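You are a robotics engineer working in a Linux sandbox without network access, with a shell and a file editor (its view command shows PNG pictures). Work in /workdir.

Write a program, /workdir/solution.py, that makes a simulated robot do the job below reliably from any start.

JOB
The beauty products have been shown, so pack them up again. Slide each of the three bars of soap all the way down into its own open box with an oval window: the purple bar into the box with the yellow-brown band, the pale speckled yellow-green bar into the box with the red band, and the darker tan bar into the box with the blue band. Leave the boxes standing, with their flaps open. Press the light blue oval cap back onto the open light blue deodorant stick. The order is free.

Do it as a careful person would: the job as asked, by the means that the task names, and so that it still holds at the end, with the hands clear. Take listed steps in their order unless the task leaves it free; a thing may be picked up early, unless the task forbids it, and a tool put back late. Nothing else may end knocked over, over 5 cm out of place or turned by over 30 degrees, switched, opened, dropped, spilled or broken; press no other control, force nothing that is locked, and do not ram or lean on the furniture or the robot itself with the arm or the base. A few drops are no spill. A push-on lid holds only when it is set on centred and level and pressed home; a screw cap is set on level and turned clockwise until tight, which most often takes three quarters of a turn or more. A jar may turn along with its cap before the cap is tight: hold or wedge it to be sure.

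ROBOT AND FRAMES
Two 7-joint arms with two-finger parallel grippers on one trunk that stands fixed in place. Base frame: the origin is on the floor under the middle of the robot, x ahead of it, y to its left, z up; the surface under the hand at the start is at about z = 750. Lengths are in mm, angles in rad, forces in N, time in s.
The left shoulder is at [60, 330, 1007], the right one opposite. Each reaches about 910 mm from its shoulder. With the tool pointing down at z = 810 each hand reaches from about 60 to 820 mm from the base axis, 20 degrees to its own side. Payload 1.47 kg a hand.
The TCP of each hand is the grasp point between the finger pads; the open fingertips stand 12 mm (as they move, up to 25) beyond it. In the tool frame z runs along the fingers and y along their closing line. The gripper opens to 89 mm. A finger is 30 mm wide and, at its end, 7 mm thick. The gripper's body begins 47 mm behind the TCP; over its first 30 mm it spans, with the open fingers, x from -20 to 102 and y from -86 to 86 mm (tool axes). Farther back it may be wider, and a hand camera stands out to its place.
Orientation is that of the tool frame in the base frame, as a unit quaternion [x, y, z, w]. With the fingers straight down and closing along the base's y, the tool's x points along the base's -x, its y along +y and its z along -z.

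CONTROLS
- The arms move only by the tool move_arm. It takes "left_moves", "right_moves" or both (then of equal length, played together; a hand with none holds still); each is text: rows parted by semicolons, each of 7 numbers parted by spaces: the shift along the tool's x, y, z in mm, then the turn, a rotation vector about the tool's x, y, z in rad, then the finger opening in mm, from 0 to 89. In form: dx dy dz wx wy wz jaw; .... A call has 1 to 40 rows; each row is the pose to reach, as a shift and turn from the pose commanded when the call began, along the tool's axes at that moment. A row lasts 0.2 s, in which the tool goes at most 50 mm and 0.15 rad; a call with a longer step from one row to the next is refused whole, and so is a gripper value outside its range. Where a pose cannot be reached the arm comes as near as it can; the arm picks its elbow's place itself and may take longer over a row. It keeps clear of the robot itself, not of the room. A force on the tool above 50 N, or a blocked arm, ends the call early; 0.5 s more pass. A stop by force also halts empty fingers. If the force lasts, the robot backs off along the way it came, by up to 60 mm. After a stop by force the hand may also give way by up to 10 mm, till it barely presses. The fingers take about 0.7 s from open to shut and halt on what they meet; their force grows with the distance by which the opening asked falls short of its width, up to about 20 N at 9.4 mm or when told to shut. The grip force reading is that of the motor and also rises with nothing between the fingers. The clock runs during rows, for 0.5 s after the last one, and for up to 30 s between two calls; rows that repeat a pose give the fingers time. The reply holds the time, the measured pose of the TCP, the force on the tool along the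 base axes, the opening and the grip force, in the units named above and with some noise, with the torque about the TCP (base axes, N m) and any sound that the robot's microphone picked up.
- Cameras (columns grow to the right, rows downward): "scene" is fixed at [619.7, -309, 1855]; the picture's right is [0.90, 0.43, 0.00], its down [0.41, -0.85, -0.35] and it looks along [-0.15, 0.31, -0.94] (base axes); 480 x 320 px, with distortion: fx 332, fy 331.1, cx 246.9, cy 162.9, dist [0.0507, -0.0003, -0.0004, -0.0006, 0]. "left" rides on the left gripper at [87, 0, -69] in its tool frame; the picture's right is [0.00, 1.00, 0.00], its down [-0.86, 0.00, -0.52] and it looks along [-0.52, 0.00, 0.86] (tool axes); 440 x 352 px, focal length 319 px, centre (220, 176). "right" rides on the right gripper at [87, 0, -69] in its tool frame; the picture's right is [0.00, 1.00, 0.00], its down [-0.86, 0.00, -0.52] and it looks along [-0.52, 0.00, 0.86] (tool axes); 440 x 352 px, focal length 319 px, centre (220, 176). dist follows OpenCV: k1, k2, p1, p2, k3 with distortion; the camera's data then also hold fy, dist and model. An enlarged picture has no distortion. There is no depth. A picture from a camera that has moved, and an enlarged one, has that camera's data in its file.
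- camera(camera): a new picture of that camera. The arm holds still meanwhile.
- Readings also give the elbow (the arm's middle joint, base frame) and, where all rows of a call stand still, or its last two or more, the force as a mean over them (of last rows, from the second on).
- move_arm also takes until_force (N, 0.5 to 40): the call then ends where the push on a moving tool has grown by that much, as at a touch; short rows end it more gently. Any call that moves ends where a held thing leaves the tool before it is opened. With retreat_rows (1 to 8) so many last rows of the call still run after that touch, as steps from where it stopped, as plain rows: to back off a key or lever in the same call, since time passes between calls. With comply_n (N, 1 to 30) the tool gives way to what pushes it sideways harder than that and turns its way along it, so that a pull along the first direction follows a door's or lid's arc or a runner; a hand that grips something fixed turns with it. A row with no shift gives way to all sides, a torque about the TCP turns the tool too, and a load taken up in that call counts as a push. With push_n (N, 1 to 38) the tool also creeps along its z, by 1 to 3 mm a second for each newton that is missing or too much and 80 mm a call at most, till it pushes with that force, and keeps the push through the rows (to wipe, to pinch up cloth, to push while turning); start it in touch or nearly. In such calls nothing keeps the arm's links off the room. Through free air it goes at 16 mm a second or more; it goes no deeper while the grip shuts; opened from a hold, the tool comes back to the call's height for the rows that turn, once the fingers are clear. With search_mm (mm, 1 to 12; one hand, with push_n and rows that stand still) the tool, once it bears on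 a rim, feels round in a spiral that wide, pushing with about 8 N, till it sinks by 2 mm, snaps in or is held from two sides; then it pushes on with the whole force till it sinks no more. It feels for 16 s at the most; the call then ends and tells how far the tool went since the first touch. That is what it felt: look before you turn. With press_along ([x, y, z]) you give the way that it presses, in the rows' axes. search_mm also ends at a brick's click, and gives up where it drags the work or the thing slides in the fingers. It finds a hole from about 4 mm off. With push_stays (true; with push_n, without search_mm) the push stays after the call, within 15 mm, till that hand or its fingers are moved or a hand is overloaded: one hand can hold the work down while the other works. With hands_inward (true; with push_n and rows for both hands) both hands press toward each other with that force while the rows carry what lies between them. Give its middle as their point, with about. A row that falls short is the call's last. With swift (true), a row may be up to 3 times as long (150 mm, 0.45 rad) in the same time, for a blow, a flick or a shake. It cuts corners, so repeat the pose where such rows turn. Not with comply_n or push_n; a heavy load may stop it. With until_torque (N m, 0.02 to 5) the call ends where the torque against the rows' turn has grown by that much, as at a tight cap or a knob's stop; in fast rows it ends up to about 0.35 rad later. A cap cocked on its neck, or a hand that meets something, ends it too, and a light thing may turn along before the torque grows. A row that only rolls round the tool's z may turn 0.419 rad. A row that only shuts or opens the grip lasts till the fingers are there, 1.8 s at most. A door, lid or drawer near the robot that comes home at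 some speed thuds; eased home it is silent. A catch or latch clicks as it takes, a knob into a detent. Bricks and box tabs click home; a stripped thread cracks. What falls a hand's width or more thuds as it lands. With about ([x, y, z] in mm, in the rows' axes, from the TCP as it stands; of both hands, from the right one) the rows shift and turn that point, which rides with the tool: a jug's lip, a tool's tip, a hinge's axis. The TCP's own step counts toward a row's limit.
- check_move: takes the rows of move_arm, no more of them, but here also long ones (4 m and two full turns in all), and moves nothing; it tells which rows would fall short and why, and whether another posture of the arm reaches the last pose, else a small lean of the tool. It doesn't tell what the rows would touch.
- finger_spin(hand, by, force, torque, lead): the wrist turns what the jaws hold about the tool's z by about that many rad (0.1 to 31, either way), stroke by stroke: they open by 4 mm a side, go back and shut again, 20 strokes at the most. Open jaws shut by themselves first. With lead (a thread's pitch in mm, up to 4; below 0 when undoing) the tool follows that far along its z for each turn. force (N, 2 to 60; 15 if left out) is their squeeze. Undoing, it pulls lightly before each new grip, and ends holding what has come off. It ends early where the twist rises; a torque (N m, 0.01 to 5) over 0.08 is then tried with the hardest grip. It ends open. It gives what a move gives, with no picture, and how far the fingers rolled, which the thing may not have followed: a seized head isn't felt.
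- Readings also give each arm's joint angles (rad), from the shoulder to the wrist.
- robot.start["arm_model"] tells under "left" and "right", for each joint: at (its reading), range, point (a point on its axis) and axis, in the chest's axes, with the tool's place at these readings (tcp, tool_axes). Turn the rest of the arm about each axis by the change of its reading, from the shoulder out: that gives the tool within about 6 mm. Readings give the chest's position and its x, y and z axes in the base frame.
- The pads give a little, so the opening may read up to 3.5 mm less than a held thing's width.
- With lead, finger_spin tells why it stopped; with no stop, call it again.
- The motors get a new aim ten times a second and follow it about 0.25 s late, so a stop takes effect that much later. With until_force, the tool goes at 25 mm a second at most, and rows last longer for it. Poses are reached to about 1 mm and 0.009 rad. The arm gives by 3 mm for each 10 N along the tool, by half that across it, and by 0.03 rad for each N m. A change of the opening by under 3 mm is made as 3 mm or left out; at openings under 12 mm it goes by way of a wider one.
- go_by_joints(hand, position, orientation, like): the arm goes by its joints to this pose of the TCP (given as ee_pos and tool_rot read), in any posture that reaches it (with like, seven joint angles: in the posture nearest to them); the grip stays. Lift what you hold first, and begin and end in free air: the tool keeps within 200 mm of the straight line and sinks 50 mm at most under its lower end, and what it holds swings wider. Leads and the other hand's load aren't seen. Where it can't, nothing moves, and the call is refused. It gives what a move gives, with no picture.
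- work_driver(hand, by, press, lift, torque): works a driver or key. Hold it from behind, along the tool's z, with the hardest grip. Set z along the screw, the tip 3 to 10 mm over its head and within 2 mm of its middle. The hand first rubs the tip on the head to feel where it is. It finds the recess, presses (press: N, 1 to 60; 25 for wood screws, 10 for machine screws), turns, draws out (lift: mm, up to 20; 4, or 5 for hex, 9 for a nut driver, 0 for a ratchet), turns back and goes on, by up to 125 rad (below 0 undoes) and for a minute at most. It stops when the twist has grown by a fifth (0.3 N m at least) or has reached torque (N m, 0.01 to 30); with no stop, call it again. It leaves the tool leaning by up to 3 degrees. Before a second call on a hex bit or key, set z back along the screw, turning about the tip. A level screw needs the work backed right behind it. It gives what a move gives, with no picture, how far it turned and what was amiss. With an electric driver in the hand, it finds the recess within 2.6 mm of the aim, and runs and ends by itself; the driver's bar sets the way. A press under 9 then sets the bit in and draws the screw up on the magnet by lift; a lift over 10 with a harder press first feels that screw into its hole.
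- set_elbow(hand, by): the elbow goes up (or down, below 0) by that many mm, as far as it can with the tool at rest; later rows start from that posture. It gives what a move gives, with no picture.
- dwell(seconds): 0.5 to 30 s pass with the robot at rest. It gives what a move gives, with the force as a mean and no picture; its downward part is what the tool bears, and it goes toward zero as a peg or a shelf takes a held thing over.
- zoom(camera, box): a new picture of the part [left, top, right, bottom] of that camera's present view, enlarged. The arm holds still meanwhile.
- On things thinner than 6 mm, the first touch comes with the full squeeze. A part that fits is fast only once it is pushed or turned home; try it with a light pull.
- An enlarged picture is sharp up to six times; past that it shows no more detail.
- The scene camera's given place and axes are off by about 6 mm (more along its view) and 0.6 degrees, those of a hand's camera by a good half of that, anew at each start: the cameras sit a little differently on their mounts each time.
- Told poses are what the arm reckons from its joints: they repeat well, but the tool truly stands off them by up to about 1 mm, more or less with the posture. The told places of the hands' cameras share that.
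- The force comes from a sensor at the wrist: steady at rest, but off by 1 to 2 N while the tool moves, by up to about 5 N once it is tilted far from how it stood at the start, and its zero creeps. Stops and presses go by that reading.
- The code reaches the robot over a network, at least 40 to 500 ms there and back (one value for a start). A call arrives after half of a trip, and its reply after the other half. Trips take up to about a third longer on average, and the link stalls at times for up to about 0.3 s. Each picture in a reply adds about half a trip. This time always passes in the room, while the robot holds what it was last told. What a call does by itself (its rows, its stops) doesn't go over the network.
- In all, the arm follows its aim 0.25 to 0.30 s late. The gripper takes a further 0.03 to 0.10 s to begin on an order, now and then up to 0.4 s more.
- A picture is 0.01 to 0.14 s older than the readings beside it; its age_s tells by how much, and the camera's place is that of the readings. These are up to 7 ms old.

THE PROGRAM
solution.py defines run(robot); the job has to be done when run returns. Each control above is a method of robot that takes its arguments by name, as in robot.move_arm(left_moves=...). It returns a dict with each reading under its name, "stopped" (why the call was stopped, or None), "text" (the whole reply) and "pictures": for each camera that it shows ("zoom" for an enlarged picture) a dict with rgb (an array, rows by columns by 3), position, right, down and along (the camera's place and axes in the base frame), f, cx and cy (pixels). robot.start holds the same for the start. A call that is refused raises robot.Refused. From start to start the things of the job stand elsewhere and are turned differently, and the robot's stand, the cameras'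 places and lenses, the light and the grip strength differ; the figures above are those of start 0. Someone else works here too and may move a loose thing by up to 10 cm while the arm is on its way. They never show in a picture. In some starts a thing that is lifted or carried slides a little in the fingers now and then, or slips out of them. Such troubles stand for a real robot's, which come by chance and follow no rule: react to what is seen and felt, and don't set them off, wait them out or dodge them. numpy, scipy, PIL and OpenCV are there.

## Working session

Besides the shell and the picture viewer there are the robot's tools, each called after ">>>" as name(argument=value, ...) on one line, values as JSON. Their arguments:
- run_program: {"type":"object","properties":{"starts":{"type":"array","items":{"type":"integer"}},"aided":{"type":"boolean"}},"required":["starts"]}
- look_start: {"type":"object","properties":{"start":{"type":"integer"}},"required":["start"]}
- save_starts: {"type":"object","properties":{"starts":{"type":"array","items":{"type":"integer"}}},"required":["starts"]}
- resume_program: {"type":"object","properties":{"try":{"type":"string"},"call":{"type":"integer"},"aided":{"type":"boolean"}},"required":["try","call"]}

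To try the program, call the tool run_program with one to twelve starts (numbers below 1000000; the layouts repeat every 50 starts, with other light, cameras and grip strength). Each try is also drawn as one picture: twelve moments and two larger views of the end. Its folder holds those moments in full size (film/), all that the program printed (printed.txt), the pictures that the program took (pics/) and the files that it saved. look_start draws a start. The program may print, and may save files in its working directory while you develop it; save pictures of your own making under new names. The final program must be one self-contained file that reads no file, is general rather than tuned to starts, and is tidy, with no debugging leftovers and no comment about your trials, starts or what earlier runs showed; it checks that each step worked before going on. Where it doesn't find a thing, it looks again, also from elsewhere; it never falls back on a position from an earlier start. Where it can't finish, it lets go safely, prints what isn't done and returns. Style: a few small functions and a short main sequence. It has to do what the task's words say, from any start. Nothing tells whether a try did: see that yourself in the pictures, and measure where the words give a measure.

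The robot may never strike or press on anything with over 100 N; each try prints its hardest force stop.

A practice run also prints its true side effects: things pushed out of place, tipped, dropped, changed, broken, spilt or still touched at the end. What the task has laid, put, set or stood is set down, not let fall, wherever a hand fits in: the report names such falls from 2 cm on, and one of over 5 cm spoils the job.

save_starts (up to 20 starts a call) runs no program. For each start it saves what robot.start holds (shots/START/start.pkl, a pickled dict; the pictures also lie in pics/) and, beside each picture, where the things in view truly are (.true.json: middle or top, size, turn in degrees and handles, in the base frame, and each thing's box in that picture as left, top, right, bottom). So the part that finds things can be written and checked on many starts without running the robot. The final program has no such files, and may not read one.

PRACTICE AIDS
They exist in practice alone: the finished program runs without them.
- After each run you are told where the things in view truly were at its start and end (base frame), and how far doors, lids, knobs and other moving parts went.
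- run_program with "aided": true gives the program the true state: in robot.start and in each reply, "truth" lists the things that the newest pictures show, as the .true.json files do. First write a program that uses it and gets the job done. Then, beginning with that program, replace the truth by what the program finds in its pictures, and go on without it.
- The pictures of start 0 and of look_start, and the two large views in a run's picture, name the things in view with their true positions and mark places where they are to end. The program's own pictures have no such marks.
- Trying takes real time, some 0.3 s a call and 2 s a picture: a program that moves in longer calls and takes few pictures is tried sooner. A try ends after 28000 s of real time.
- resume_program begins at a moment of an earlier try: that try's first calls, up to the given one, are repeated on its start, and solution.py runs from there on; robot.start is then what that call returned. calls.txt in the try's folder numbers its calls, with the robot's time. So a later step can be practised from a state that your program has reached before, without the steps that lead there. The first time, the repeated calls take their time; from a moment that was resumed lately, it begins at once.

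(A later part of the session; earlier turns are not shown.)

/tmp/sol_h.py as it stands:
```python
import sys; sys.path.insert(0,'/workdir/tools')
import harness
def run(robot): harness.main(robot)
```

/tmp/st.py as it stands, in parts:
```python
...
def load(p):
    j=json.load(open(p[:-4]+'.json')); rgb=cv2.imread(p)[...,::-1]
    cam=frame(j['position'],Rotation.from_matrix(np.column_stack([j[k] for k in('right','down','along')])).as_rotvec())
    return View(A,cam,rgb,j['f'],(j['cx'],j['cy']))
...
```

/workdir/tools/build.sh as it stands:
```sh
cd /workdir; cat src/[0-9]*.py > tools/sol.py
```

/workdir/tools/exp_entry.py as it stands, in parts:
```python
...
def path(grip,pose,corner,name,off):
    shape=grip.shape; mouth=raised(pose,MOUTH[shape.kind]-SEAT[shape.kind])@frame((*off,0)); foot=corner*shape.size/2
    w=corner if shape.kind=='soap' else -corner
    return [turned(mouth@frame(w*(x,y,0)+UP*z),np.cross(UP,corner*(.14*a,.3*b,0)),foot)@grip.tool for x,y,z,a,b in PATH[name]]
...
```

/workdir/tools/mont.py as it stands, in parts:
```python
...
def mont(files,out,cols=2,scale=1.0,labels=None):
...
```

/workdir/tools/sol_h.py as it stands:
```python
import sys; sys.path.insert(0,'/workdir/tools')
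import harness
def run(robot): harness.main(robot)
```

>>> run_program(starts=[8021,8023,8024,8025,8026,8028,8029,8030,8031,8033,8036,8038])

```text
start 8021: the program ran to its end; ended at 1049 s after 587 calls; force stops 0; side effects: none; picture: runs/046_start8021/film.png
truly, at the start (base frame, mm): lavender soap middle [285.0, -134.0, 778.0], turned -69.0 degrees; lavender soap box top [520.0, 48.0, 752.0], turned -134.0 degrees; mint soap middle [472.0, -155.0, 778.0], turned 91.0 degrees; mint soap box top [673.0, -169.0, 752.0], turned -140.0 degrees; oatmeal soap middle [383.0, 134.0, 778.0], turned 107.0 degrees; oatmeal soap box top [728.0, -6.0, 752.0], turned 38.0 degrees; deodorant stick middle [838.0, -27.0, 802.0], turned -177.0 degrees; deodorant cap middle [520.0, 140.0, 767.0], turned -90.0 degrees; lavender soap box flap middle [542.0, 26.0, 823.0], turned to 160.0 degrees (shut 0.0, open 160.0); lavender soap box middle [520.0, 48.0, 783.0], turned -134.0 degrees; body butter jar lid middle [667.0, 210.0, 808.0], turned -76.0 degrees; body butter jar middle [667.0, 210.0, 780.0], turned -76.0 degrees; oatmeal soap box flap middle [709.0, 18.0, 823.0], turned to 160.0 degrees (shut 0.0, open 160.0); perfume vial middle [571.0, -307.0, 758.0], turned -93.0 degrees; mint soap box flap middle [693.0, -193.0, 823.0], turned to 160.0 degrees (shut 0.0, open 160.0); perfume sample box flap middle [573.0, -361.0, 759.0], turned to 0.0 degrees (shut 0.0, open 160.0)
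truly, at the end (base frame, mm): lavender soap middle [515.0, 52.0, 780.0], turned 47.0 degrees; mint soap middle [672.0, -169.0, 780.0], turned 40.0 degrees; oatmeal soap middle [729.0, -7.0, 780.0], turned 38.0 degrees; deodorant stick middle [838.0, -27.0, 802.0], turned -177.0 degrees
truly, parts that move: lavender soap box flap turns from 0 (shut) to 160 (open) degrees: 160 at the start, 160 to 160 on the way, 160 at the end; oatmeal soap box flap turns from 0 (shut) to 160 (open) degrees: 160 at the start, 160 to 160 on the way, 160 at the end; mint soap box flap turns from 0 (shut) to 160 (open) degrees: 160 at the start, 160 to 160 on the way, 160 at the end; perfume sample box flap turns from 0 (shut) to 160 (open) degrees: 0 at the start, 0 to 0 on the way, 0 at the end; yellow cage lid turns from 0 (shut) to 105 (open) degrees: -0 at the start, -0 to -0 on the way, -0 at the end; face oil box flap turns from 0 (shut) to 160 (open) degrees: -0 at the start, -0 to -0 on the way, -0 at the end; mirror head turns from 0 (shut) to 35 (open) degrees: 0 at the start, 0 to 0 on the way, 0 at the end; face sponge box flap turns from 0 (shut) to 160 (open) degrees: -0 at the start, -0 to -0 on the way, -0 at the end
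the tan soap has slipped out of the fingers
the purple soap has slipped out of the fingers
the cap has slipped out of the fingers
the cap has slipped out of the fingers
the cap would not go to the stick in this grip
the cap has slipped out of the fingers

start 8023: the program ran to its end; ended at 598 s after 291 calls; force stops 0; side effects: none; picture: runs/046_start8023/film.png
truly, at the start (base frame, mm): lavender soap middle [323.0, -225.0, 778.0], turned 14.0 degrees; lavender soap box top [654.0, -133.0, 752.0], turned -111.0 degrees; mint soap middle [424.0, -327.0, 778.0], turned 61.0 degrees; mint soap box top [712.0, -15.0, 752.0], turned 47.0 degrees; oatmeal soap middle [278.0, 71.0, 778.0], turned 170.0 degrees; oatmeal soap box top [362.0, -41.0, 752.0], turned -86.0 degrees; deodorant stick middle [628.0, 111.0, 802.0], turned 141.0 degrees; oatmeal soap box flap middle [393.0, -39.0, 823.0], turned to 160.0 degrees (shut 0.0, open 160.0); deodorant cap middle [470.0, 190.0, 767.0], turned -90.0 degrees; perfume vial middle [521.0, -257.0, 758.0], turned -93.0 degrees; oatmeal soap box middle [362.0, -41.0, 783.0], turned -86.0 degrees; perfume sample box flap middle [523.0, -311.0, 759.0], turned to 0.0 degrees (shut 0.0, open 160.0); yellow cage hook middle [506.0, -444.0, 813.0], turned to -0.0 degrees (shut 0.0, open 80.0); yellow cage lid middle [545.0, -448.0, 835.0], turned to -0.0 degrees (shut 0.0, open 105.0); perfume cap middle [565.0, -259.0, 758.0], turned -93.0 degrees; perfume vial middle [524.0, -370.0, 758.0], turned -95.0 degrees
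truly, at the end (base frame, mm): lavender soap middle [653.0, -133.0, 780.0], turned 68.0 degrees; mint soap middle [712.0, -15.0, 780.0], turned 47.0 degrees; oatmeal soap middle [361.0, -41.0, 780.0], turned 94.0 degrees; oatmeal soap box top [360.0, -43.0, 752.0], turned -86.0 degrees; deodorant stick middle [630.0, 110.0, 802.0], turned 141.0 degrees; black cage lid middle [575.0, -550.0, 844.0], turned to -0.0 degrees (shut 0.0, open 105.0); silk hydrangea bunch middle [682.0, -519.0, 876.0], turned -90.0 degrees; yellow cage lid middle [545.0, -448.0, 835.0], turned to -0.0 degrees (shut 0.0, open 105.0)
truly, parts that move: oatmeal soap box flap turns from 0 (shut) to 160 (open) degrees: 160 at the start, 160 to 160 on the way, 160 at the end; perfume sample box flap turns from 0 (shut) to 160 (open) degrees: 0 at the start, 0 to 0 on the way, 0 at the end; yellow cage hook turns from 0 (shut) to 80 (open) degrees: -0 at the start, -0 to -0 on the way, -0 at the end; yellow cage lid turns from 0 (shut) to 105 (open) degrees: -0 at the start, -0 to -0 on the way, -0 at the end; face sponge box flap turns from 0 (shut) to 160 (open) degrees: -0 at the start, -0 to -0 on the way, -0 at the end; black cage lid turns from 0 (shut) to 105 (open) degrees: -0 at the start, -0 to -0 on the way, -0 at the end; mint soap box flap turns from 0 (shut) to 160 (open) degrees: 160 at the start, 159.9 to 160 on the way, 159.9 at the end; face oil box flap turns from 0 (shut) to 160 (open) degrees: -0 at the start, -0 to -0 on the way, -0 at the end
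the tan soap has slipped out of the fingers

start 8024: the program ran to its end; ended at 533 s after 266 calls; force stops 0; side effects: none; picture: runs/046_start8024/film.png
truly, at the start (base frame, mm): lavender soap middle [314.0, -10.0, 778.0], turned 106.0 degrees; lavender soap box top [768.0, 40.0, 752.0], turned 11.0 degrees; mint soap middle [399.0, -308.0, 778.0], turned 80.0 degrees; mint soap box top [470.0, -174.0, 752.0], turned 143.0 degrees; oatmeal soap middle [378.0, 326.0, 778.0], turned 76.0 degrees; oatmeal soap box top [648.0, 88.0, 752.0], turned -19.0 degrees; deodorant stick middle [776.0, -47.0, 802.0], turned -13.0 degrees; mint soap box flap middle [451.0, -199.0, 823.0], turned to 160.0 degrees (shut 0.0, open 160.0); mint soap box middle [470.0, -174.0, 783.0], turned 143.0 degrees; deodorant cap middle [570.0, 190.0, 767.0], turned -90.0 degrees; oatmeal soap box flap middle [658.0, 117.0, 823.0], turned to 160.0 degrees (shut 0.0, open 160.0); perfume vial middle [621.0, -257.0, 758.0], turned -93.0 degrees; oatmeal soap box middle [648.0, 88.0, 783.0], turned -19.0 degrees; perfume sample box flap middle [623.0, -311.0, 759.0], turned to 0.0 degrees (shut 0.0, open 160.0); perfume cap middle [665.0, -259.0, 758.0], turned -93.0 degrees; body butter jar lid middle [717.0, 260.0, 808.0], turned -76.0 degrees
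truly, at the end (base frame, mm): lavender soap middle [767.0, 40.0, 780.0], turned -169.0 degrees; lavender soap box top [766.0, 41.0, 752.0], turned 11.0 degrees; mint soap middle [463.0, -174.0, 780.0], turned -39.0 degrees; mint soap box top [464.0, -174.0, 752.0], turned 141.0 degrees; oatmeal soap middle [648.0, 87.0, 780.0], turned -19.0 degrees; oatmeal soap box top [648.0, 88.0, 752.0], turned -19.0 degrees; deodorant stick middle [776.0, -47.0, 802.0], turned -13.0 degrees
truly, parts that move: mint soap box flap turns from 0 (shut) to 160 (open) degrees: 160 at the start, 160 to 160 on the way, 160 at the end; oatmeal soap box flap turns from 0 (shut) to 160 (open) degrees: 160 at the start, 160 to 160 on the way, 160 at the end; perfume sample box flap turns from 0 (shut) to 160 (open) degrees: 0 at the start, 0 to 0 on the way, 0 at the end; lavender soap box flap turns from 0 (shut) to 160 (open) degrees: 160 at the start, 160 to 160 on the way, 160 at the end; yellow cage lid turns from 0 (shut) to 105 (open) degrees: -0 at the start, -0 to -0 on the way, -0 at the end; face oil box flap turns from 0 (shut) to 160 (open) degrees: -0 at the start, -0 to -0 on the way, -0 at the end; mirror head turns from 0 (shut) to 35 (open) degrees: 0 at the start, 0 to 0 on the way, 0 at the end; face sponge box flap turns from 0 (shut) to 160 (open) degrees: -0 at the start, -0 to -0 on the way, -0 at the end

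start 8025: the program ran to its end; ended at 545 s after 230 calls; force stops 0; side effects: none; picture: runs/046_start8025/film.png
truly, at the start (base frame, mm): lavender soap middle [331.0, -56.0, 778.0], turned 87.0 degrees; lavender soap box top [504.0, 74.0, 752.0], turned 151.0 degrees; mint soap middle [278.0, -224.0, 778.0], turned -79.0 degrees; mint soap box top [577.0, -127.0, 752.0], turned -72.0 degrees; oatmeal soap middle [297.0, 232.0, 778.0], turned -23.0 degrees; oatmeal soap box top [642.0, 100.0, 752.0], turned -20.0 degrees; deodorant stick middle [665.0, 172.0, 802.0], turned 0.0 degrees; mint soap box flap middle [606.0, -117.0, 823.0], turned to 160.0 degrees (shut 0.0, open 160.0); lavender soap box flap middle [489.0, 47.0, 823.0], turned to 160.0 degrees (shut 0.0, open 160.0); mint soap box middle [577.0, -127.0, 783.0], turned -72.0 degrees; perfume vial middle [521.0, -207.0, 758.0], turned -93.0 degrees; perfume cap middle [565.0, -209.0, 758.0], turned -93.0 degrees; citrus perfume spray head middle [568.0, -209.0, 758.0], slid to -0.0 (shut 0.0, open 2.0); face sponge box flap middle [685.0, -197.0, 854.0], turned to -0.0 degrees (shut 0.0, open 160.0); perfume sample box flap middle [523.0, -261.0, 759.0], turned to 0.0 degrees (shut 0.0, open 160.0); lavender soap box middle [504.0, 74.0, 783.0], turned 151.0 degrees
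truly, at the end (base frame, mm): lavender soap middle [505.0, 75.0, 780.0], turned 151.0 degrees; lavender soap box top [506.0, 75.0, 752.0], turned 151.0 degrees; mint soap middle [576.0, -127.0, 780.0], turned -71.0 degrees; mint soap box top [576.0, -128.0, 752.0], turned -71.0 degrees; oatmeal soap middle [643.0, 100.0, 780.0], turned -20.0 degrees; oatmeal soap box top [641.0, 100.0, 752.0], turned -19.0 degrees; deodorant stick middle [667.0, 171.0, 802.0], turned 0.0 degrees; black cage lid middle [575.0, -500.0, 844.0], turned to -0.0 degrees (shut 0.0, open 105.0); silk hydrangea bunch middle [682.0, -469.0, 876.0], turned -90.0 degrees
truly, parts that move: mint soap box flap turns from 0 (shut) to 160 (open) degrees: 160 at the start, 160 to 160 on the way, 160 at the end; lavender soap box flap turns from 0 (shut) to 160 (open) degrees: 160 at the start, 160 to 160 on the way, 160 at the end; citrus perfume spray head slides from 0 (shut) to 2 (open) mm: -0 at the start, -0 to -0 on the way, -0 at the end; face sponge box flap turns from 0 (shut) to 160 (open) degrees: -0 at the start, -0 to -0 on the way, -0 at the end; perfume sample box flap turns from 0 (shut) to 160 (open) degrees: 0 at the start, 0 to 0 on the way, 0 at the end; yellow cage lid turns from 0 (shut) to 105 (open) degrees: -0 at the start, -0 to -0 on the way, -0 at the end; oatmeal soap box flap turns from 0 (shut) to 160 (open) degrees: 160 at the start, 160 to 160 on the way, 160 at the end; black cage lid turns from 0 (shut) to 105 (open) degrees: -0 at the start, -0 to -0 on the way, -0 at the end

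start 8026: the program ran to its end; ended at 461 s after 228 calls; force stops 0; side effects: none; picture: runs/046_start8026/film.png
truly, at the start (base frame, mm): lavender soap middle [455.0, 51.0, 778.0], turned -41.0 degrees; mint soap middle [477.0, -247.0, 778.0], turned 44.0 degrees; mint soap box top [615.0, -62.0, 752.0], turned -90.0 degrees; oatmeal soap middle [327.0, 155.0, 778.0], turned -138.0 degrees; deodorant stick middle [672.0, 209.0, 802.0], turned 92.0 degrees; mint soap box flap middle [646.0, -62.0, 823.0], turned to 160.0 degrees (shut 0.0, open 160.0); mint soap box middle [615.0, -62.0, 783.0], turned -90.0 degrees; perfume vial middle [621.0, -207.0, 758.0], turned -93.0 degrees; lavender soap box flap middle [716.0, -37.0, 823.0], turned to 160.0 degrees (shut 0.0, open 160.0); perfume sample box flap middle [623.0, -261.0, 759.0], turned to 0.0 degrees (shut 0.0, open 160.0); perfume cap middle [665.0, -209.0, 758.0], turned -93.0 degrees; perfume sample box middle [663.0, -263.0, 759.0], turned 87.0 degrees; oatmeal soap box flap middle [694.0, 72.0, 823.0], turned to 160.0 degrees (shut 0.0, open 160.0); deodorant cap middle [570.0, 240.0, 767.0], turned -90.0 degrees; face sponge box flap middle [785.0, -197.0, 854.0], turned to -0.0 degrees (shut 0.0, open 160.0); perfume vial middle [624.0, -320.0, 758.0], turned -95.0 degrees
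truly, at the end (base frame, mm): lavender soap middle [745.0, -27.0, 780.0], turned -77.0 degrees; lavender soap box top [745.0, -27.0, 752.0], turned 104.0 degrees; mint soap middle [613.0, -62.0, 780.0], turned 90.0 degrees; mint soap box top [613.0, -64.0, 752.0], turned -89.0 degrees; oatmeal soap middle [710.0, 99.0, 780.0], turned -31.0 degrees; oatmeal soap box top [710.0, 97.0, 752.0], turned 150.0 degrees; deodorant stick middle [672.0, 208.0, 802.0], turned 92.0 degrees
truly, parts that move: mint soap box flap turns from 0 (shut) to 160 (open) degrees: 160 at the start, 160 to 160 on the way, 160 at the end; lavender soap box flap turns from 0 (shut) to 160 (open) degrees: 160 at the start, 160 to 160 on the way, 160 at the end; perfume sample box flap turns from 0 (shut) to 160 (open) degrees: 0 at the start, 0 to 0 on the way, 0 at the end; oatmeal soap box flap turns from 0 (shut) to 160 (open) degrees: 160 at the start, 160 to 160 on the way, 160 at the end; face sponge box flap turns from 0 (shut) to 160 (open) degrees: -0 at the start, -0 to -0 on the way, -0 at the end; black cage lid turns from 0 (shut) to 105 (open) degrees: -0 at the start, -0 to -0 on the way, -0 at the end; face oil box flap turns from 0 (shut) to 160 (open) degrees: -0 at the start, -0 to -0 on the way, -0 at the end; diffuser gift box flap turns from 0 (shut) to 160 (open) degrees: -0 at the start, -0 to -0 on the way, -0 at the end

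start 8028: the program ran to its end; ended at 530 s after 230 calls; force stops 0; side effects: none; picture: runs/046_start8028/film.png
truly, at the start (base frame, mm): lavender soap middle [434.0, 134.0, 778.0], turned -59.0 degrees; lavender soap box top [481.0, 26.0, 752.0], turned 101.0 degrees; mint soap middle [365.0, -296.0, 778.0], turned 14.0 degrees; oatmeal soap middle [496.0, -118.0, 778.0], turned -114.0 degrees; oatmeal soap box top [664.0, -63.0, 752.0], turned 78.0 degrees; deodorant stick middle [599.0, 125.0, 802.0], turned 82.0 degrees; mint soap box flap middle [372.0, -169.0, 823.0], turned to 160.0 degrees (shut 0.0, open 160.0); lavender soap box flap middle [451.0, 20.0, 823.0], turned to 160.0 degrees (shut 0.0, open 160.0); mint soap box middle [360.0, -140.0, 783.0], turned -158.0 degrees; oatmeal soap box flap middle [634.0, -57.0, 823.0], turned to 160.0 degrees (shut 0.0, open 160.0); lavender soap box middle [481.0, 26.0, 783.0], turned 101.0 degrees; deodorant cap middle [520.0, 190.0, 767.0], turned -90.0 degrees; perfume vial middle [571.0, -257.0, 758.0], turned -93.0 degrees; body butter jar lid middle [667.0, 260.0, 808.0], turned -76.0 degrees; oatmeal soap box middle [664.0, -63.0, 783.0], turned 78.0 degrees; perfume cap middle [615.0, -259.0, 758.0], turned -93.0 degrees
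truly, at the end (base frame, mm): lavender soap middle [481.0, 26.0, 780.0], turned -81.0 degrees; lavender soap box top [481.0, 27.0, 752.0], turned 100.0 degrees; mint soap middle [359.0, -138.0, 780.0], turned 22.0 degrees; mint soap box top [359.0, -140.0, 752.0], turned -158.0 degrees; oatmeal soap middle [664.0, -63.0, 780.0], turned -102.0 degrees; deodorant stick middle [599.0, 125.0, 802.0], turned 82.0 degrees
truly, parts that move: mint soap box flap turns from 0 (shut) to 160 (open) degrees: 160 at the start, 160 to 160 on the way, 160 at the end; lavender soap box flap turns from 0 (shut) to 160 (open) degrees: 160 at the start, 160 to 160 on the way, 160 at the end; oatmeal soap box flap turns from 0 (shut) to 160 (open) degrees: 160 at the start, 160 to 160 on the way, 160 at the end; perfume sample box flap turns from 0 (shut) to 160 (open) degrees: 0 at the start, 0 to 0 on the way, 0 at the end; face oil box flap turns from 0 (shut) to 160 (open) degrees: -0 at the start, -0 to -0 on the way, -0 at the end; mirror head turns from 0 (shut) to 35 (open) degrees: 0 at the start, 0 to 0 on the way, 0 at the end; face sponge box flap turns from 0 (shut) to 160 (open) degrees: -0 at the start, -0 to -0 on the way, -0 at the end; diffuser gift box flap turns from 0 (shut) to 160 (open) degrees: -0 at the start, -0 to -0 on the way, -0 at the end

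start 8029: the program ran to its end; ended at 436 s after 227 calls; force stops 0; side effects: none; picture: runs/046_start8029/film.png
truly, at the start (base frame, mm): lavender soap middle [399.0, -40.0, 778.0], turned 112.0 degrees; mint soap middle [350.0, 55.0, 778.0], turned -52.0 degrees; mint soap box top [585.0, -104.0, 752.0], turned 175.0 degrees; oatmeal soap middle [310.0, 135.0, 778.0], turned 12.0 degrees; oatmeal soap box top [591.0, 3.0, 752.0], turned 92.0 degrees; deodorant stick middle [788.0, 34.0, 802.0], turned 173.0 degrees; deodorant cap middle [470.0, 240.0, 767.0], turned -90.0 degrees; mint soap box flap middle [582.0, -135.0, 823.0], turned to 160.0 degrees (shut 0.0, open 160.0); body butter jar lid middle [617.0, 310.0, 808.0], turned -76.0 degrees; perfume vial middle [521.0, -207.0, 758.0], turned -93.0 degrees; oatmeal soap box flap middle [560.0, 2.0, 823.0], turned to 160.0 degrees (shut 0.0, open 160.0); body butter jar middle [617.0, 310.0, 780.0], turned -76.0 degrees; perfume sample box flap middle [523.0, -261.0, 759.0], turned to 0.0 degrees (shut 0.0, open 160.0); mint soap box middle [585.0, -104.0, 783.0], turned 175.0 degrees; face sponge box flap middle [685.0, -197.0, 854.0], turned to -0.0 degrees (shut 0.0, open 160.0); perfume cap middle [565.0, -209.0, 758.0], turned -93.0 degrees
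truly, at the end (base frame, mm): lavender soap middle [767.0, -63.0, 780.0], turned 21.0 degrees; mint soap middle [585.0, -103.0, 780.0], turned -5.0 degrees; oatmeal soap middle [592.0, 3.0, 780.0], turned -88.0 degrees; deodorant stick middle [789.0, 35.0, 802.0], turned 173.0 degrees; black cage lid middle [575.0, -500.0, 844.0], turned to -0.0 degrees (shut 0.0, open 105.0); silk hydrangea bunch middle [682.0, -469.0, 876.0], turned -90.0 degrees
truly, parts that move: mint soap box flap turns from 0 (shut) to 160 (open) degrees: 160 at the start, 160 to 160 on the way, 160 at the end; oatmeal soap box flap turns from 0 (shut) to 160 (open) degrees: 160 at the start, 160 to 160 on the way, 160 at the end; perfume sample box flap turns from 0 (shut) to 160 (open) degrees: 0 at the start, 0 to 0 on the way, 0 at the end; face sponge box flap turns from 0 (shut) to 160 (open) degrees: -0 at the start, -0 to -0 on the way, -0 at the end; yellow cage lid turns from 0 (shut) to 105 (open) degrees: -0 at the start, -0 to -0 on the way, -0 at the end; yellow cage hook turns from 0 (shut) to 80 (open) degrees: -0 at the start, -0 to -0 on the way, -0 at the end; face oil box flap turns from 0 (shut) to 160 (open) degrees: -0 at the start, -0 to -0 on the way, -0 at the end; lavender soap box flap turns from 0 (shut) to 160 (open) degrees: 160 at the start, 159.7 to 160 on the way, 159.8 at the end

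start 8030: the program ran to its end; ended at 536 s after 256 calls; force stops 0; side effects: none; picture: runs/046_start8030/film.png
truly, at the start (base frame, mm): lavender soap middle [440.0, 213.0, 778.0], turned 10.0 degrees; lavender soap box top [694.0, 10.0, 752.0], turned -144.0 degrees; mint soap middle [323.0, -240.0, 778.0], turned 77.0 degrees; mint soap box top [559.0, 114.0, 752.0], turned -133.0 degrees; oatmeal soap middle [292.0, -22.0, 778.0], turned 22.0 degrees; oatmeal soap box top [373.0, 81.0, 752.0], turned 178.0 degrees; deodorant stick middle [832.0, 51.0, 802.0], turned 18.0 degrees; oatmeal soap box flap middle [372.0, 50.0, 823.0], turned to 160.0 degrees (shut 0.0, open 160.0); deodorant cap middle [520.0, 240.0, 767.0], turned -90.0 degrees; oatmeal soap box middle [373.0, 81.0, 783.0], turned 178.0 degrees; mint soap box flap middle [582.0, 93.0, 823.0], turned to 160.0 degrees (shut 0.0, open 160.0); mint soap box middle [559.0, 114.0, 783.0], turned -133.0 degrees; body butter jar lid middle [667.0, 310.0, 808.0], turned -76.0 degrees; body butter jar middle [667.0, 310.0, 780.0], turned -76.0 degrees; perfume vial middle [571.0, -207.0, 758.0], turned -93.0 degrees; perfume sample box flap middle [573.0, -261.0, 759.0], turned to 0.0 degrees (shut 0.0, open 160.0)
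truly, at the end (base frame, mm): lavender soap middle [693.0, 9.0, 780.0], turned 36.0 degrees; lavender soap box top [692.0, 9.0, 752.0], turned -143.0 degrees; mint soap middle [559.0, 114.0, 780.0], turned 47.0 degrees; oatmeal soap middle [376.0, 80.0, 780.0], turned -3.0 degrees; oatmeal soap box top [375.0, 80.0, 752.0], turned 177.0 degrees; deodorant stick middle [832.0, 51.0, 802.0], turned 18.0 degrees
truly, parts that move: oatmeal soap box flap turns from 0 (shut) to 160 (open) degrees: 160 at the start, 160 to 160 on the way, 160 at the end; mint soap box flap turns from 0 (shut) to 160 (open) degrees: 160 at the start, 160 to 160 on the way, 160 at the end; perfume sample box flap turns from 0 (shut) to 160 (open) degrees: 0 at the start, 0 to 0 on the way, 0 at the end; yellow cage lid turns from 0 (shut) to 105 (open) degrees: -0 at the start, -0 to -0 on the way, -0 at the end; lavender soap box flap turns from 0 (shut) to 160 (open) degrees: 160 at the start, 160 to 160 on the way, 160 at the end; face oil box flap turns from 0 (shut) to 160 (open) degrees: -0 at the start, -0 to -0 on the way, -0 at the end; face sponge box flap turns from 0 (shut) to 160 (open) degrees: -0 at the start, -0 to -0 on the way, -0 at the end; diffuser gift box flap turns from 0 (shut) to 160 (open) degrees: -0 at the start, -0 to -0 on the way, -0 at the end

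start 8031: the program ran to its end; ended at 466 s after 227 calls; force stops 0; side effects: none; picture: runs/046_start8031/film.png
truly, at the start (base frame, mm): lavender soap middle [312.0, -286.0, 778.0], turned -17.0 degrees; lavender soap box top [537.0, -18.0, 752.0], turned -56.0 degrees; mint soap middle [323.0, -419.0, 778.0], turned 147.0 degrees; mint soap box top [584.0, -252.0, 752.0], turned -170.0 degrees; oatmeal soap middle [363.0, 129.0, 778.0], turned -166.0 degrees; oatmeal soap box top [629.0, 76.0, 752.0], turned -83.0 degrees; deodorant stick middle [850.0, -55.0, 802.0], turned -93.0 degrees; mint soap box flap middle [589.0, -283.0, 823.0], turned to 160.0 degrees (shut 0.0, open 160.0); deodorant cap middle [520.0, 140.0, 767.0], turned -90.0 degrees; mint soap box middle [584.0, -252.0, 783.0], turned -170.0 degrees; perfume vial middle [571.0, -307.0, 758.0], turned -93.0 degrees; perfume sample box flap middle [573.0, -361.0, 759.0], turned to 0.0 degrees (shut 0.0, open 160.0); lavender soap box flap middle [563.0, -1.0, 823.0], turned to 160.0 degrees (shut 0.0, open 160.0); yellow cage hook middle [556.0, -494.0, 813.0], turned to -0.0 degrees (shut 0.0, open 80.0); yellow cage lid middle [595.0, -498.0, 835.0], turned to -0.0 degrees (shut 0.0, open 105.0); perfume cap middle [615.0, -309.0, 758.0], turned -93.0 degrees
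truly, at the end (base frame, mm): lavender soap middle [537.0, -18.0, 780.0], turned -56.0 degrees; lavender soap box top [535.0, -18.0, 752.0], turned -56.0 degrees; mint soap middle [584.0, -249.0, 780.0], turned 10.0 degrees; oatmeal soap middle [627.0, 77.0, 780.0], turned 97.0 degrees; oatmeal soap box top [627.0, 77.0, 752.0], turned -84.0 degrees; deodorant stick middle [850.0, -55.0, 802.0], turned -93.0 degrees
truly, parts that move: mint soap box flap turns from 0 (shut) to 160 (open) degrees: 160 at the start, 160 to 160 on the way, 160 at the end; perfume sample box flap turns from 0 (shut) to 160 (open) degrees: 0 at the start, 0 to 0 on the way, 0 at the end; lavender soap box flap turns from 0 (shut) to 160 (open) degrees: 160 at the start, 160 to 160 on the way, 160 at the end; yellow cage hook turns from 0 (shut) to 80 (open) degrees: -0 at the start, -0 to -0 on the way, -0 at the end; yellow cage lid turns from 0 (shut) to 105 (open) degrees: -0 at the start, -0 to -0 on the way, -0 at the end; oatmeal soap box flap turns from 0 (shut) to 160 (open) degrees: 160 at the start, 159.5 to 160 on the way, 159.5 at the end; face oil box flap turns from 0 (shut) to 160 (open) degrees: -0 at the start, -0 to -0 on the way, -0 at the end; mirror head turns from 0 (shut) to 35 (open) degrees: 0 at the start, 0 to 0 on the way, 0 at the end

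start 8033: the program ran to its end; ended at 502 s after 238 calls; force stops 0; side effects: none; picture: runs/046_start8033/film.png
truly, at the start (base frame, mm): lavender soap middle [320.0, -218.0, 778.0], turned -133.0 degrees; lavender soap box top [538.0, -3.0, 752.0], turned -174.0 degrees; mint soap middle [344.0, -389.0, 778.0], turned -19.0 degrees; mint soap box top [713.0, -139.0, 752.0], turned -156.0 degrees; oatmeal soap middle [367.0, 89.0, 778.0], turned -17.0 degrees; oatmeal soap box top [658.0, 104.0, 752.0], turned 121.0 degrees; deodorant stick middle [797.0, 202.0, 802.0], turned 169.0 degrees; deodorant cap middle [470.0, 140.0, 767.0], turned -90.0 degrees; body butter jar lid middle [617.0, 210.0, 808.0], turned -76.0 degrees; oatmeal soap box flap middle [631.0, 88.0, 823.0], turned to 160.0 degrees (shut 0.0, open 160.0); body butter jar middle [617.0, 210.0, 780.0], turned -76.0 degrees; lavender soap box flap middle [541.0, -34.0, 823.0], turned to 160.0 degrees (shut 0.0, open 160.0); lavender soap box middle [538.0, -3.0, 783.0], turned -174.0 degrees; perfume vial middle [521.0, -307.0, 758.0], turned -93.0 degrees; oatmeal soap box middle [658.0, 104.0, 783.0], turned 121.0 degrees; face sponge box flap middle [685.0, -297.0, 854.0], turned to -0.0 degrees (shut 0.0, open 160.0)
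truly, at the end (base frame, mm): lavender soap middle [538.0, -2.0, 780.0], turned -174.0 degrees; lavender soap box top [537.0, -3.0, 752.0], turned -174.0 degrees; mint soap middle [711.0, -133.0, 780.0], turned -155.0 degrees; oatmeal soap middle [653.0, 108.0, 780.0], turned -58.0 degrees; oatmeal soap box top [654.0, 108.0, 752.0], turned 121.0 degrees; deodorant stick middle [798.0, 202.0, 802.0], turned 168.0 degrees; silk hydrangea bunch middle [682.0, -569.0, 876.0], turned -90.0 degrees; black cage lid middle [575.0, -600.0, 844.0], turned to -0.0 degrees (shut 0.0, open 105.0); yellow cage lid middle [545.0, -498.0, 835.0], turned to -0.0 degrees (shut 0.0, open 105.0)
truly, parts that move: oatmeal soap box flap turns from 0 (shut) to 160 (open) degrees: 160 at the start, 160 to 160 on the way, 160 at the end; lavender soap box flap turns from 0 (shut) to 160 (open) degrees: 160 at the start, 160 to 160 on the way, 160 at the end; face sponge box flap turns from 0 (shut) to 160 (open) degrees: -0 at the start, -0 to -0 on the way, -0 at the end; yellow cage lid turns from 0 (shut) to 105 (open) degrees: -0 at the start, -0 to -0 on the way, -0 at the end; black cage lid turns from 0 (shut) to 105 (open) degrees: -0 at the start, -0 to -0 on the way, -0 at the end; face oil box flap turns from 0 (shut) to 160 (open) degrees: -0 at the start, -0 to -0 on the way, -0 at the end; mirror head turns from 0 (shut) to 35 (open) degrees: 0 at the start, 0 to 0 on the way, 0 at the end; face brush head turns from 0 (shut) to 360 (open) degrees: 0 at the start, 0 to 0 on the way, 0 at the end

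start 8036: the program ran to its end; ended at 521 s after 221 calls; force stops 0; side effects: none; picture: runs/046_start8036/film.png
truly, at the start (base frame, mm): lavender soap middle [280.0, -193.0, 778.0], turned -116.0 degrees; lavender soap box top [438.0, 105.0, 752.0], turned 60.0 degrees; mint soap middle [308.0, 27.0, 778.0], turned -52.0 degrees; mint soap box top [407.0, -234.0, 752.0], turned -148.0 degrees; oatmeal soap middle [375.0, 218.0, 778.0], turned -148.0 degrees; oatmeal soap box top [457.0, 0.0, 752.0], turned -50.0 degrees; deodorant stick middle [594.0, 193.0, 802.0], turned -20.0 degrees; mint soap box flap middle [423.0, -260.0, 823.0], turned to 160.0 degrees (shut 0.0, open 160.0); oatmeal soap box flap middle [481.0, 20.0, 823.0], turned to 160.0 degrees (shut 0.0, open 160.0); mint soap box middle [407.0, -234.0, 783.0], turned -148.0 degrees; oatmeal soap box middle [457.0, 0.0, 783.0], turned -50.0 degrees; perfume vial middle [521.0, -207.0, 758.0], turned -93.0 degrees; perfume cap middle [565.0, -209.0, 758.0], turned -93.0 degrees; citrus perfume spray head middle [568.0, -209.0, 758.0], slid to -0.0 (shut 0.0, open 2.0); perfume sample box flap middle [523.0, -261.0, 759.0], turned to 0.0 degrees (shut 0.0, open 160.0); face sponge box flap middle [685.0, -197.0, 854.0], turned to -0.0 degrees (shut 0.0, open 160.0)
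truly, at the end (base frame, mm): lavender soap middle [439.0, 104.0, 780.0], turned 60.0 degrees; mint soap middle [405.0, -230.0, 780.0], turned -148.0 degrees; mint soap box top [405.0, -232.0, 752.0], turned -148.0 degrees; oatmeal soap middle [457.0, -1.0, 780.0], turned 131.0 degrees; oatmeal soap box top [455.0, -1.0, 752.0], turned -49.0 degrees; deodorant stick middle [594.0, 192.0, 802.0], turned -20.0 degrees; black cage lid middle [575.0, -500.0, 844.0], turned to -0.0 degrees (shut 0.0, open 105.0); silk hydrangea bunch middle [682.0, -469.0, 876.0], turned -90.0 degrees
truly, parts that move: mint soap box flap turns from 0 (shut) to 160 (open) degrees: 160 at the start, 160 to 160 on the way, 160 at the end; oatmeal soap box flap turns from 0 (shut) to 160 (open) degrees: 160 at the start, 160 to 160 on the way, 160 at the end; citrus perfume spray head slides from 0 (shut) to 2 (open) mm: -0 at the start, -0 to -0 on the way, -0 at the end; perfume sample box flap turns from 0 (shut) to 160 (open) degrees: 0 at the start, 0 to 0 on the way, 0 at the end; face sponge box flap turns from 0 (shut) to 160 (open) degrees: -0 at the start, -0 to -0 on the way, -0 at the end; lavender soap box flap turns from 0 (shut) to 160 (open) degrees: 160 at the start, 160 to 160 on the way, 160 at the end; black cage lid turns from 0 (shut) to 105 (open) degrees: -0 at the start, -0 to -0 on the way, -0 at the end; face oil box flap turns from 0 (shut) to 160 (open) degrees: -0 at the start, -0 to -0 on the way, -0 at the end

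start 8038: the program ran to its end; ended at 736 s after 396 calls; force stops 0; side effects: none; picture: runs/046_start8038/film.png
truly, at the start (base frame, mm): lavender soap middle [359.0, 116.0, 778.0], turned -92.0 degrees; lavender soap box top [833.0, 7.0, 752.0], turned 130.0 degrees; mint soap middle [445.0, -75.0, 778.0], turned -12.0 degrees; mint soap box top [682.0, -87.0, 752.0], turned 82.0 degrees; oatmeal soap middle [294.0, 227.0, 778.0], turned -108.0 degrees; oatmeal soap box top [578.0, -72.0, 752.0], turned -8.0 degrees; deodorant stick middle [737.0, 222.0, 802.0], turned -2.0 degrees; oatmeal soap box flap middle [582.0, -41.0, 823.0], turned to 160.0 degrees (shut 0.0, open 160.0); oatmeal soap box middle [578.0, -72.0, 783.0], turned -8.0 degrees; mint soap box flap middle [651.0, -83.0, 823.0], turned to 160.0 degrees (shut 0.0, open 160.0); deodorant cap middle [520.0, 240.0, 767.0], turned -90.0 degrees; perfume vial middle [571.0, -207.0, 758.0], turned -93.0 degrees; body butter jar lid middle [667.0, 310.0, 808.0], turned -76.0 degrees; perfume sample box flap middle [573.0, -261.0, 759.0], turned to 0.0 degrees (shut 0.0, open 160.0); perfume cap middle [615.0, -209.0, 758.0], turned -93.0 degrees; citrus perfume spray head middle [618.0, -209.0, 758.0], slid to -0.0 (shut 0.0, open 2.0)
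truly, at the end (base frame, mm): lavender soap middle [831.0, 7.0, 780.0], turned -50.0 degrees; mint soap middle [682.0, -87.0, 780.0], turned 82.0 degrees; mint soap box top [682.0, -86.0, 752.0], turned 82.0 degrees; oatmeal soap middle [578.0, -72.0, 780.0], turned -9.0 degrees; deodorant stick middle [738.0, 222.0, 802.0], turned -2.0 degrees
truly, parts that move: oatmeal soap box flap turns from 0 (shut) to 160 (open) degrees: 160 at the start, 160 to 160 on the way, 160 at the end; mint soap box flap turns from 0 (shut) to 160 (open) degrees: 160 at the start, 160 to 160 on the way, 160 at the end; perfume sample box flap turns from 0 (shut) to 160 (open) degrees: 0 at the start, 0 to 0 on the way, 0 at the end; citrus perfume spray head slides from 0 (shut) to 2 (open) mm: -0 at the start, -0 to -0 on the way, -0 at the end; face sponge box flap turns from 0 (shut) to 160 (open) degrees: -0 at the start, -0 to -0 on the way, -0 at the end; yellow cage lid turns from 0 (shut) to 105 (open) degrees: -0 at the start, -0 to -0 on the way, -0 at the end; lavender soap box flap turns from 0 (shut) to 160 (open) degrees: 160 at the start, 160 to 160 on the way, 160 at the end; face oil box flap turns from 0 (shut) to 160 (open) degrees: -0 at the start, -0 to -0 on the way, -0 at the end
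the speckled soap has slipped out of the fingers
the tan soap has slipped out of the fingers
the purple soap has slipped out of the fingers
```

```bash
cd /workdir; ls runs/046_start8021; ls runs/046_start8021/pics | tail -8; ls runs/046_start8021/film; cat $(ls runs/046_start8021/pics/*zoom*.json | tail -1); tail -22 runs/046_start8021/calls.txt | cut -c1-150; cat tools/mont.py
```

```text
calls.txt
film
film.png
pics
printed.txt
solution.py
618_zoom.json
618_zoom.png
620_zoom.json
620_zoom.png
621_zoom.json
621_zoom.png
627_zoom.json
627_zoom.png
00_0s.png
01_26s.png
02_84s.png
03_114s.png
04_162s.png
05_222s.png
06_325s.png
07_439s.png
08_613s.png
09_758s.png
10_986s.png
11_1049s.png
{"position": [844.6, -26.9, 1023.8], "right": [0.0427, -0.9991, -0.0006], "down": [-0.9697, -0.0413, -0.241], "along": [0.2408, 0.0108, -0.9705], "f": 641.2, "cx": 214.0, "cy": -2.0, "age_s": 0.043}564 1012.4 s go_by_joints
565 1014.3 s go_by_joints
566 1014.4 s zoom
567 1014.5 s zoom
568 1016.3 s move_arm
569 1016.4 s zoom
570 1016.5 s zoom
571 1024.1 s move_arm
572 1028.4 s move_arm
573 1030.2 s move_arm
574 1031.4 s move_arm
575 1032.8 s move_arm
576 1033.0 s zoom
577 1033.9 s move_arm
578 1035.1 s move_arm
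579 1036.2 s move_arm
580 1041.4 s move_arm
581 1042.5 s move_arm
582 1044.2 s move_arm
583 1046.2 s go_by_joints
584 1047.6 s go_by_joints
585 1049.1 s go_by_joints
import cv2,numpy as np,sys
def mont(files,out,cols=2,scale=1.0,labels=None):
    ims=[f if isinstance(f,np.ndarray) else cv2.imread(f) for f in files]
    ims=[cv2.resize(i,None,fx=scale,fy=scale,interpolation=cv2.INTER_CUBIC if scale>1 else cv2.INTER_AREA) for i in ims]
    h=max(i.shape[0] for i in ims); w=max(i.shape[1] for i in ims)
    rows=(len(ims)+cols-1)//cols
    o=np.zeros((rows*h,cols*w,3),np.uint8)
    for k,i in enumerate(ims):
        if labels: cv2.putText(i,str(labels[k]),(5,18),0,0.55,(0,255,255),2)
        o[k//cols*h:k//cols*h+i.shape[0],k%cols*w:k%cols*w+i.shape[1]]=i
    cv2.imwrite(out,o)
if __name__=='__main__':
    f=[x for x in sys.argv[4:] if __import__("os").path.exists(x)]
    mont(f,sys.argv[1],int(sys.argv[2]),float(sys.argv[3]),[x.split('/')[-1][:-4] for x in f])
```

```bash
cd /workdir; cat > tools/caps.py <<'E'
"""python tools/caps.py 046 : the last close picture of the stick in each run"""
import sys,glob,json,re,numpy as np,cv2
sys.path.insert(0,'/workdir/tools')
from mont import mont
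ims,labels=[],[]
for d in sorted(glob.glob('/workdir/runs/%s*'%sys.argv[1])):
    S=int(d.split('start')[-1]); p=None
    for f in glob.glob('/workdir/shots/%d/pics/*.true.json'%(S%50)):
        T=json.load(open(f)); T=T if isinstance(T,list) else next(v for v in T.values() if isinstance(v,list))
        for t in T:
            if t['name']=='deodorant stick': p=np.array(t.get('centre') or t.get('middle'),float)
    for f in sorted(glob.glob(d+'/pics/*zoom.json'),key=lambda f:-int(f.split('/')[-1].split('_')[0])):
        c=json.load(open(f)); q=p+(0,0,10)-c['position']; z=q@c['along']
        u=np.array([q@c['right'],q@c['down']])/z*c['f']+(c['cx'],c['cy'])
        if z>0 and np.abs(u-(220,176)).max()<90: ims.append(f[:-4]+'png'); labels.append('%d %s'%(S,f.split('/')[-1][:3])); break
    else: print('none',S)
mont(ims,'/workdir/view/caps.png',4,0.75,labels)
E
python tools/caps.py 046
```

```text
(no output)
```

View /workdir/view/caps.png

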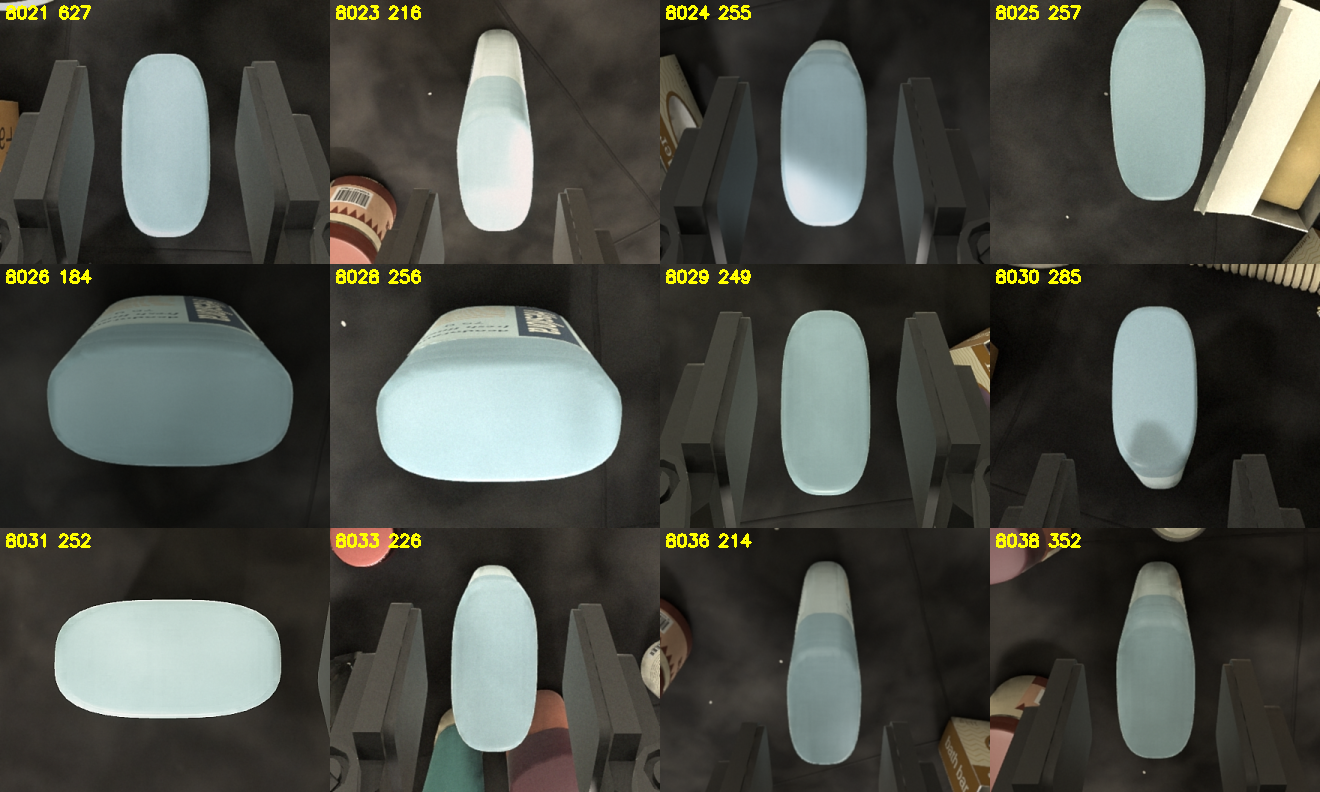

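```bash
cd /workdir
cp -r src /tmp/src_v5; sh tools/build.sh; cp tools/sol_h.py solution.py
```

```text
(no output)
```

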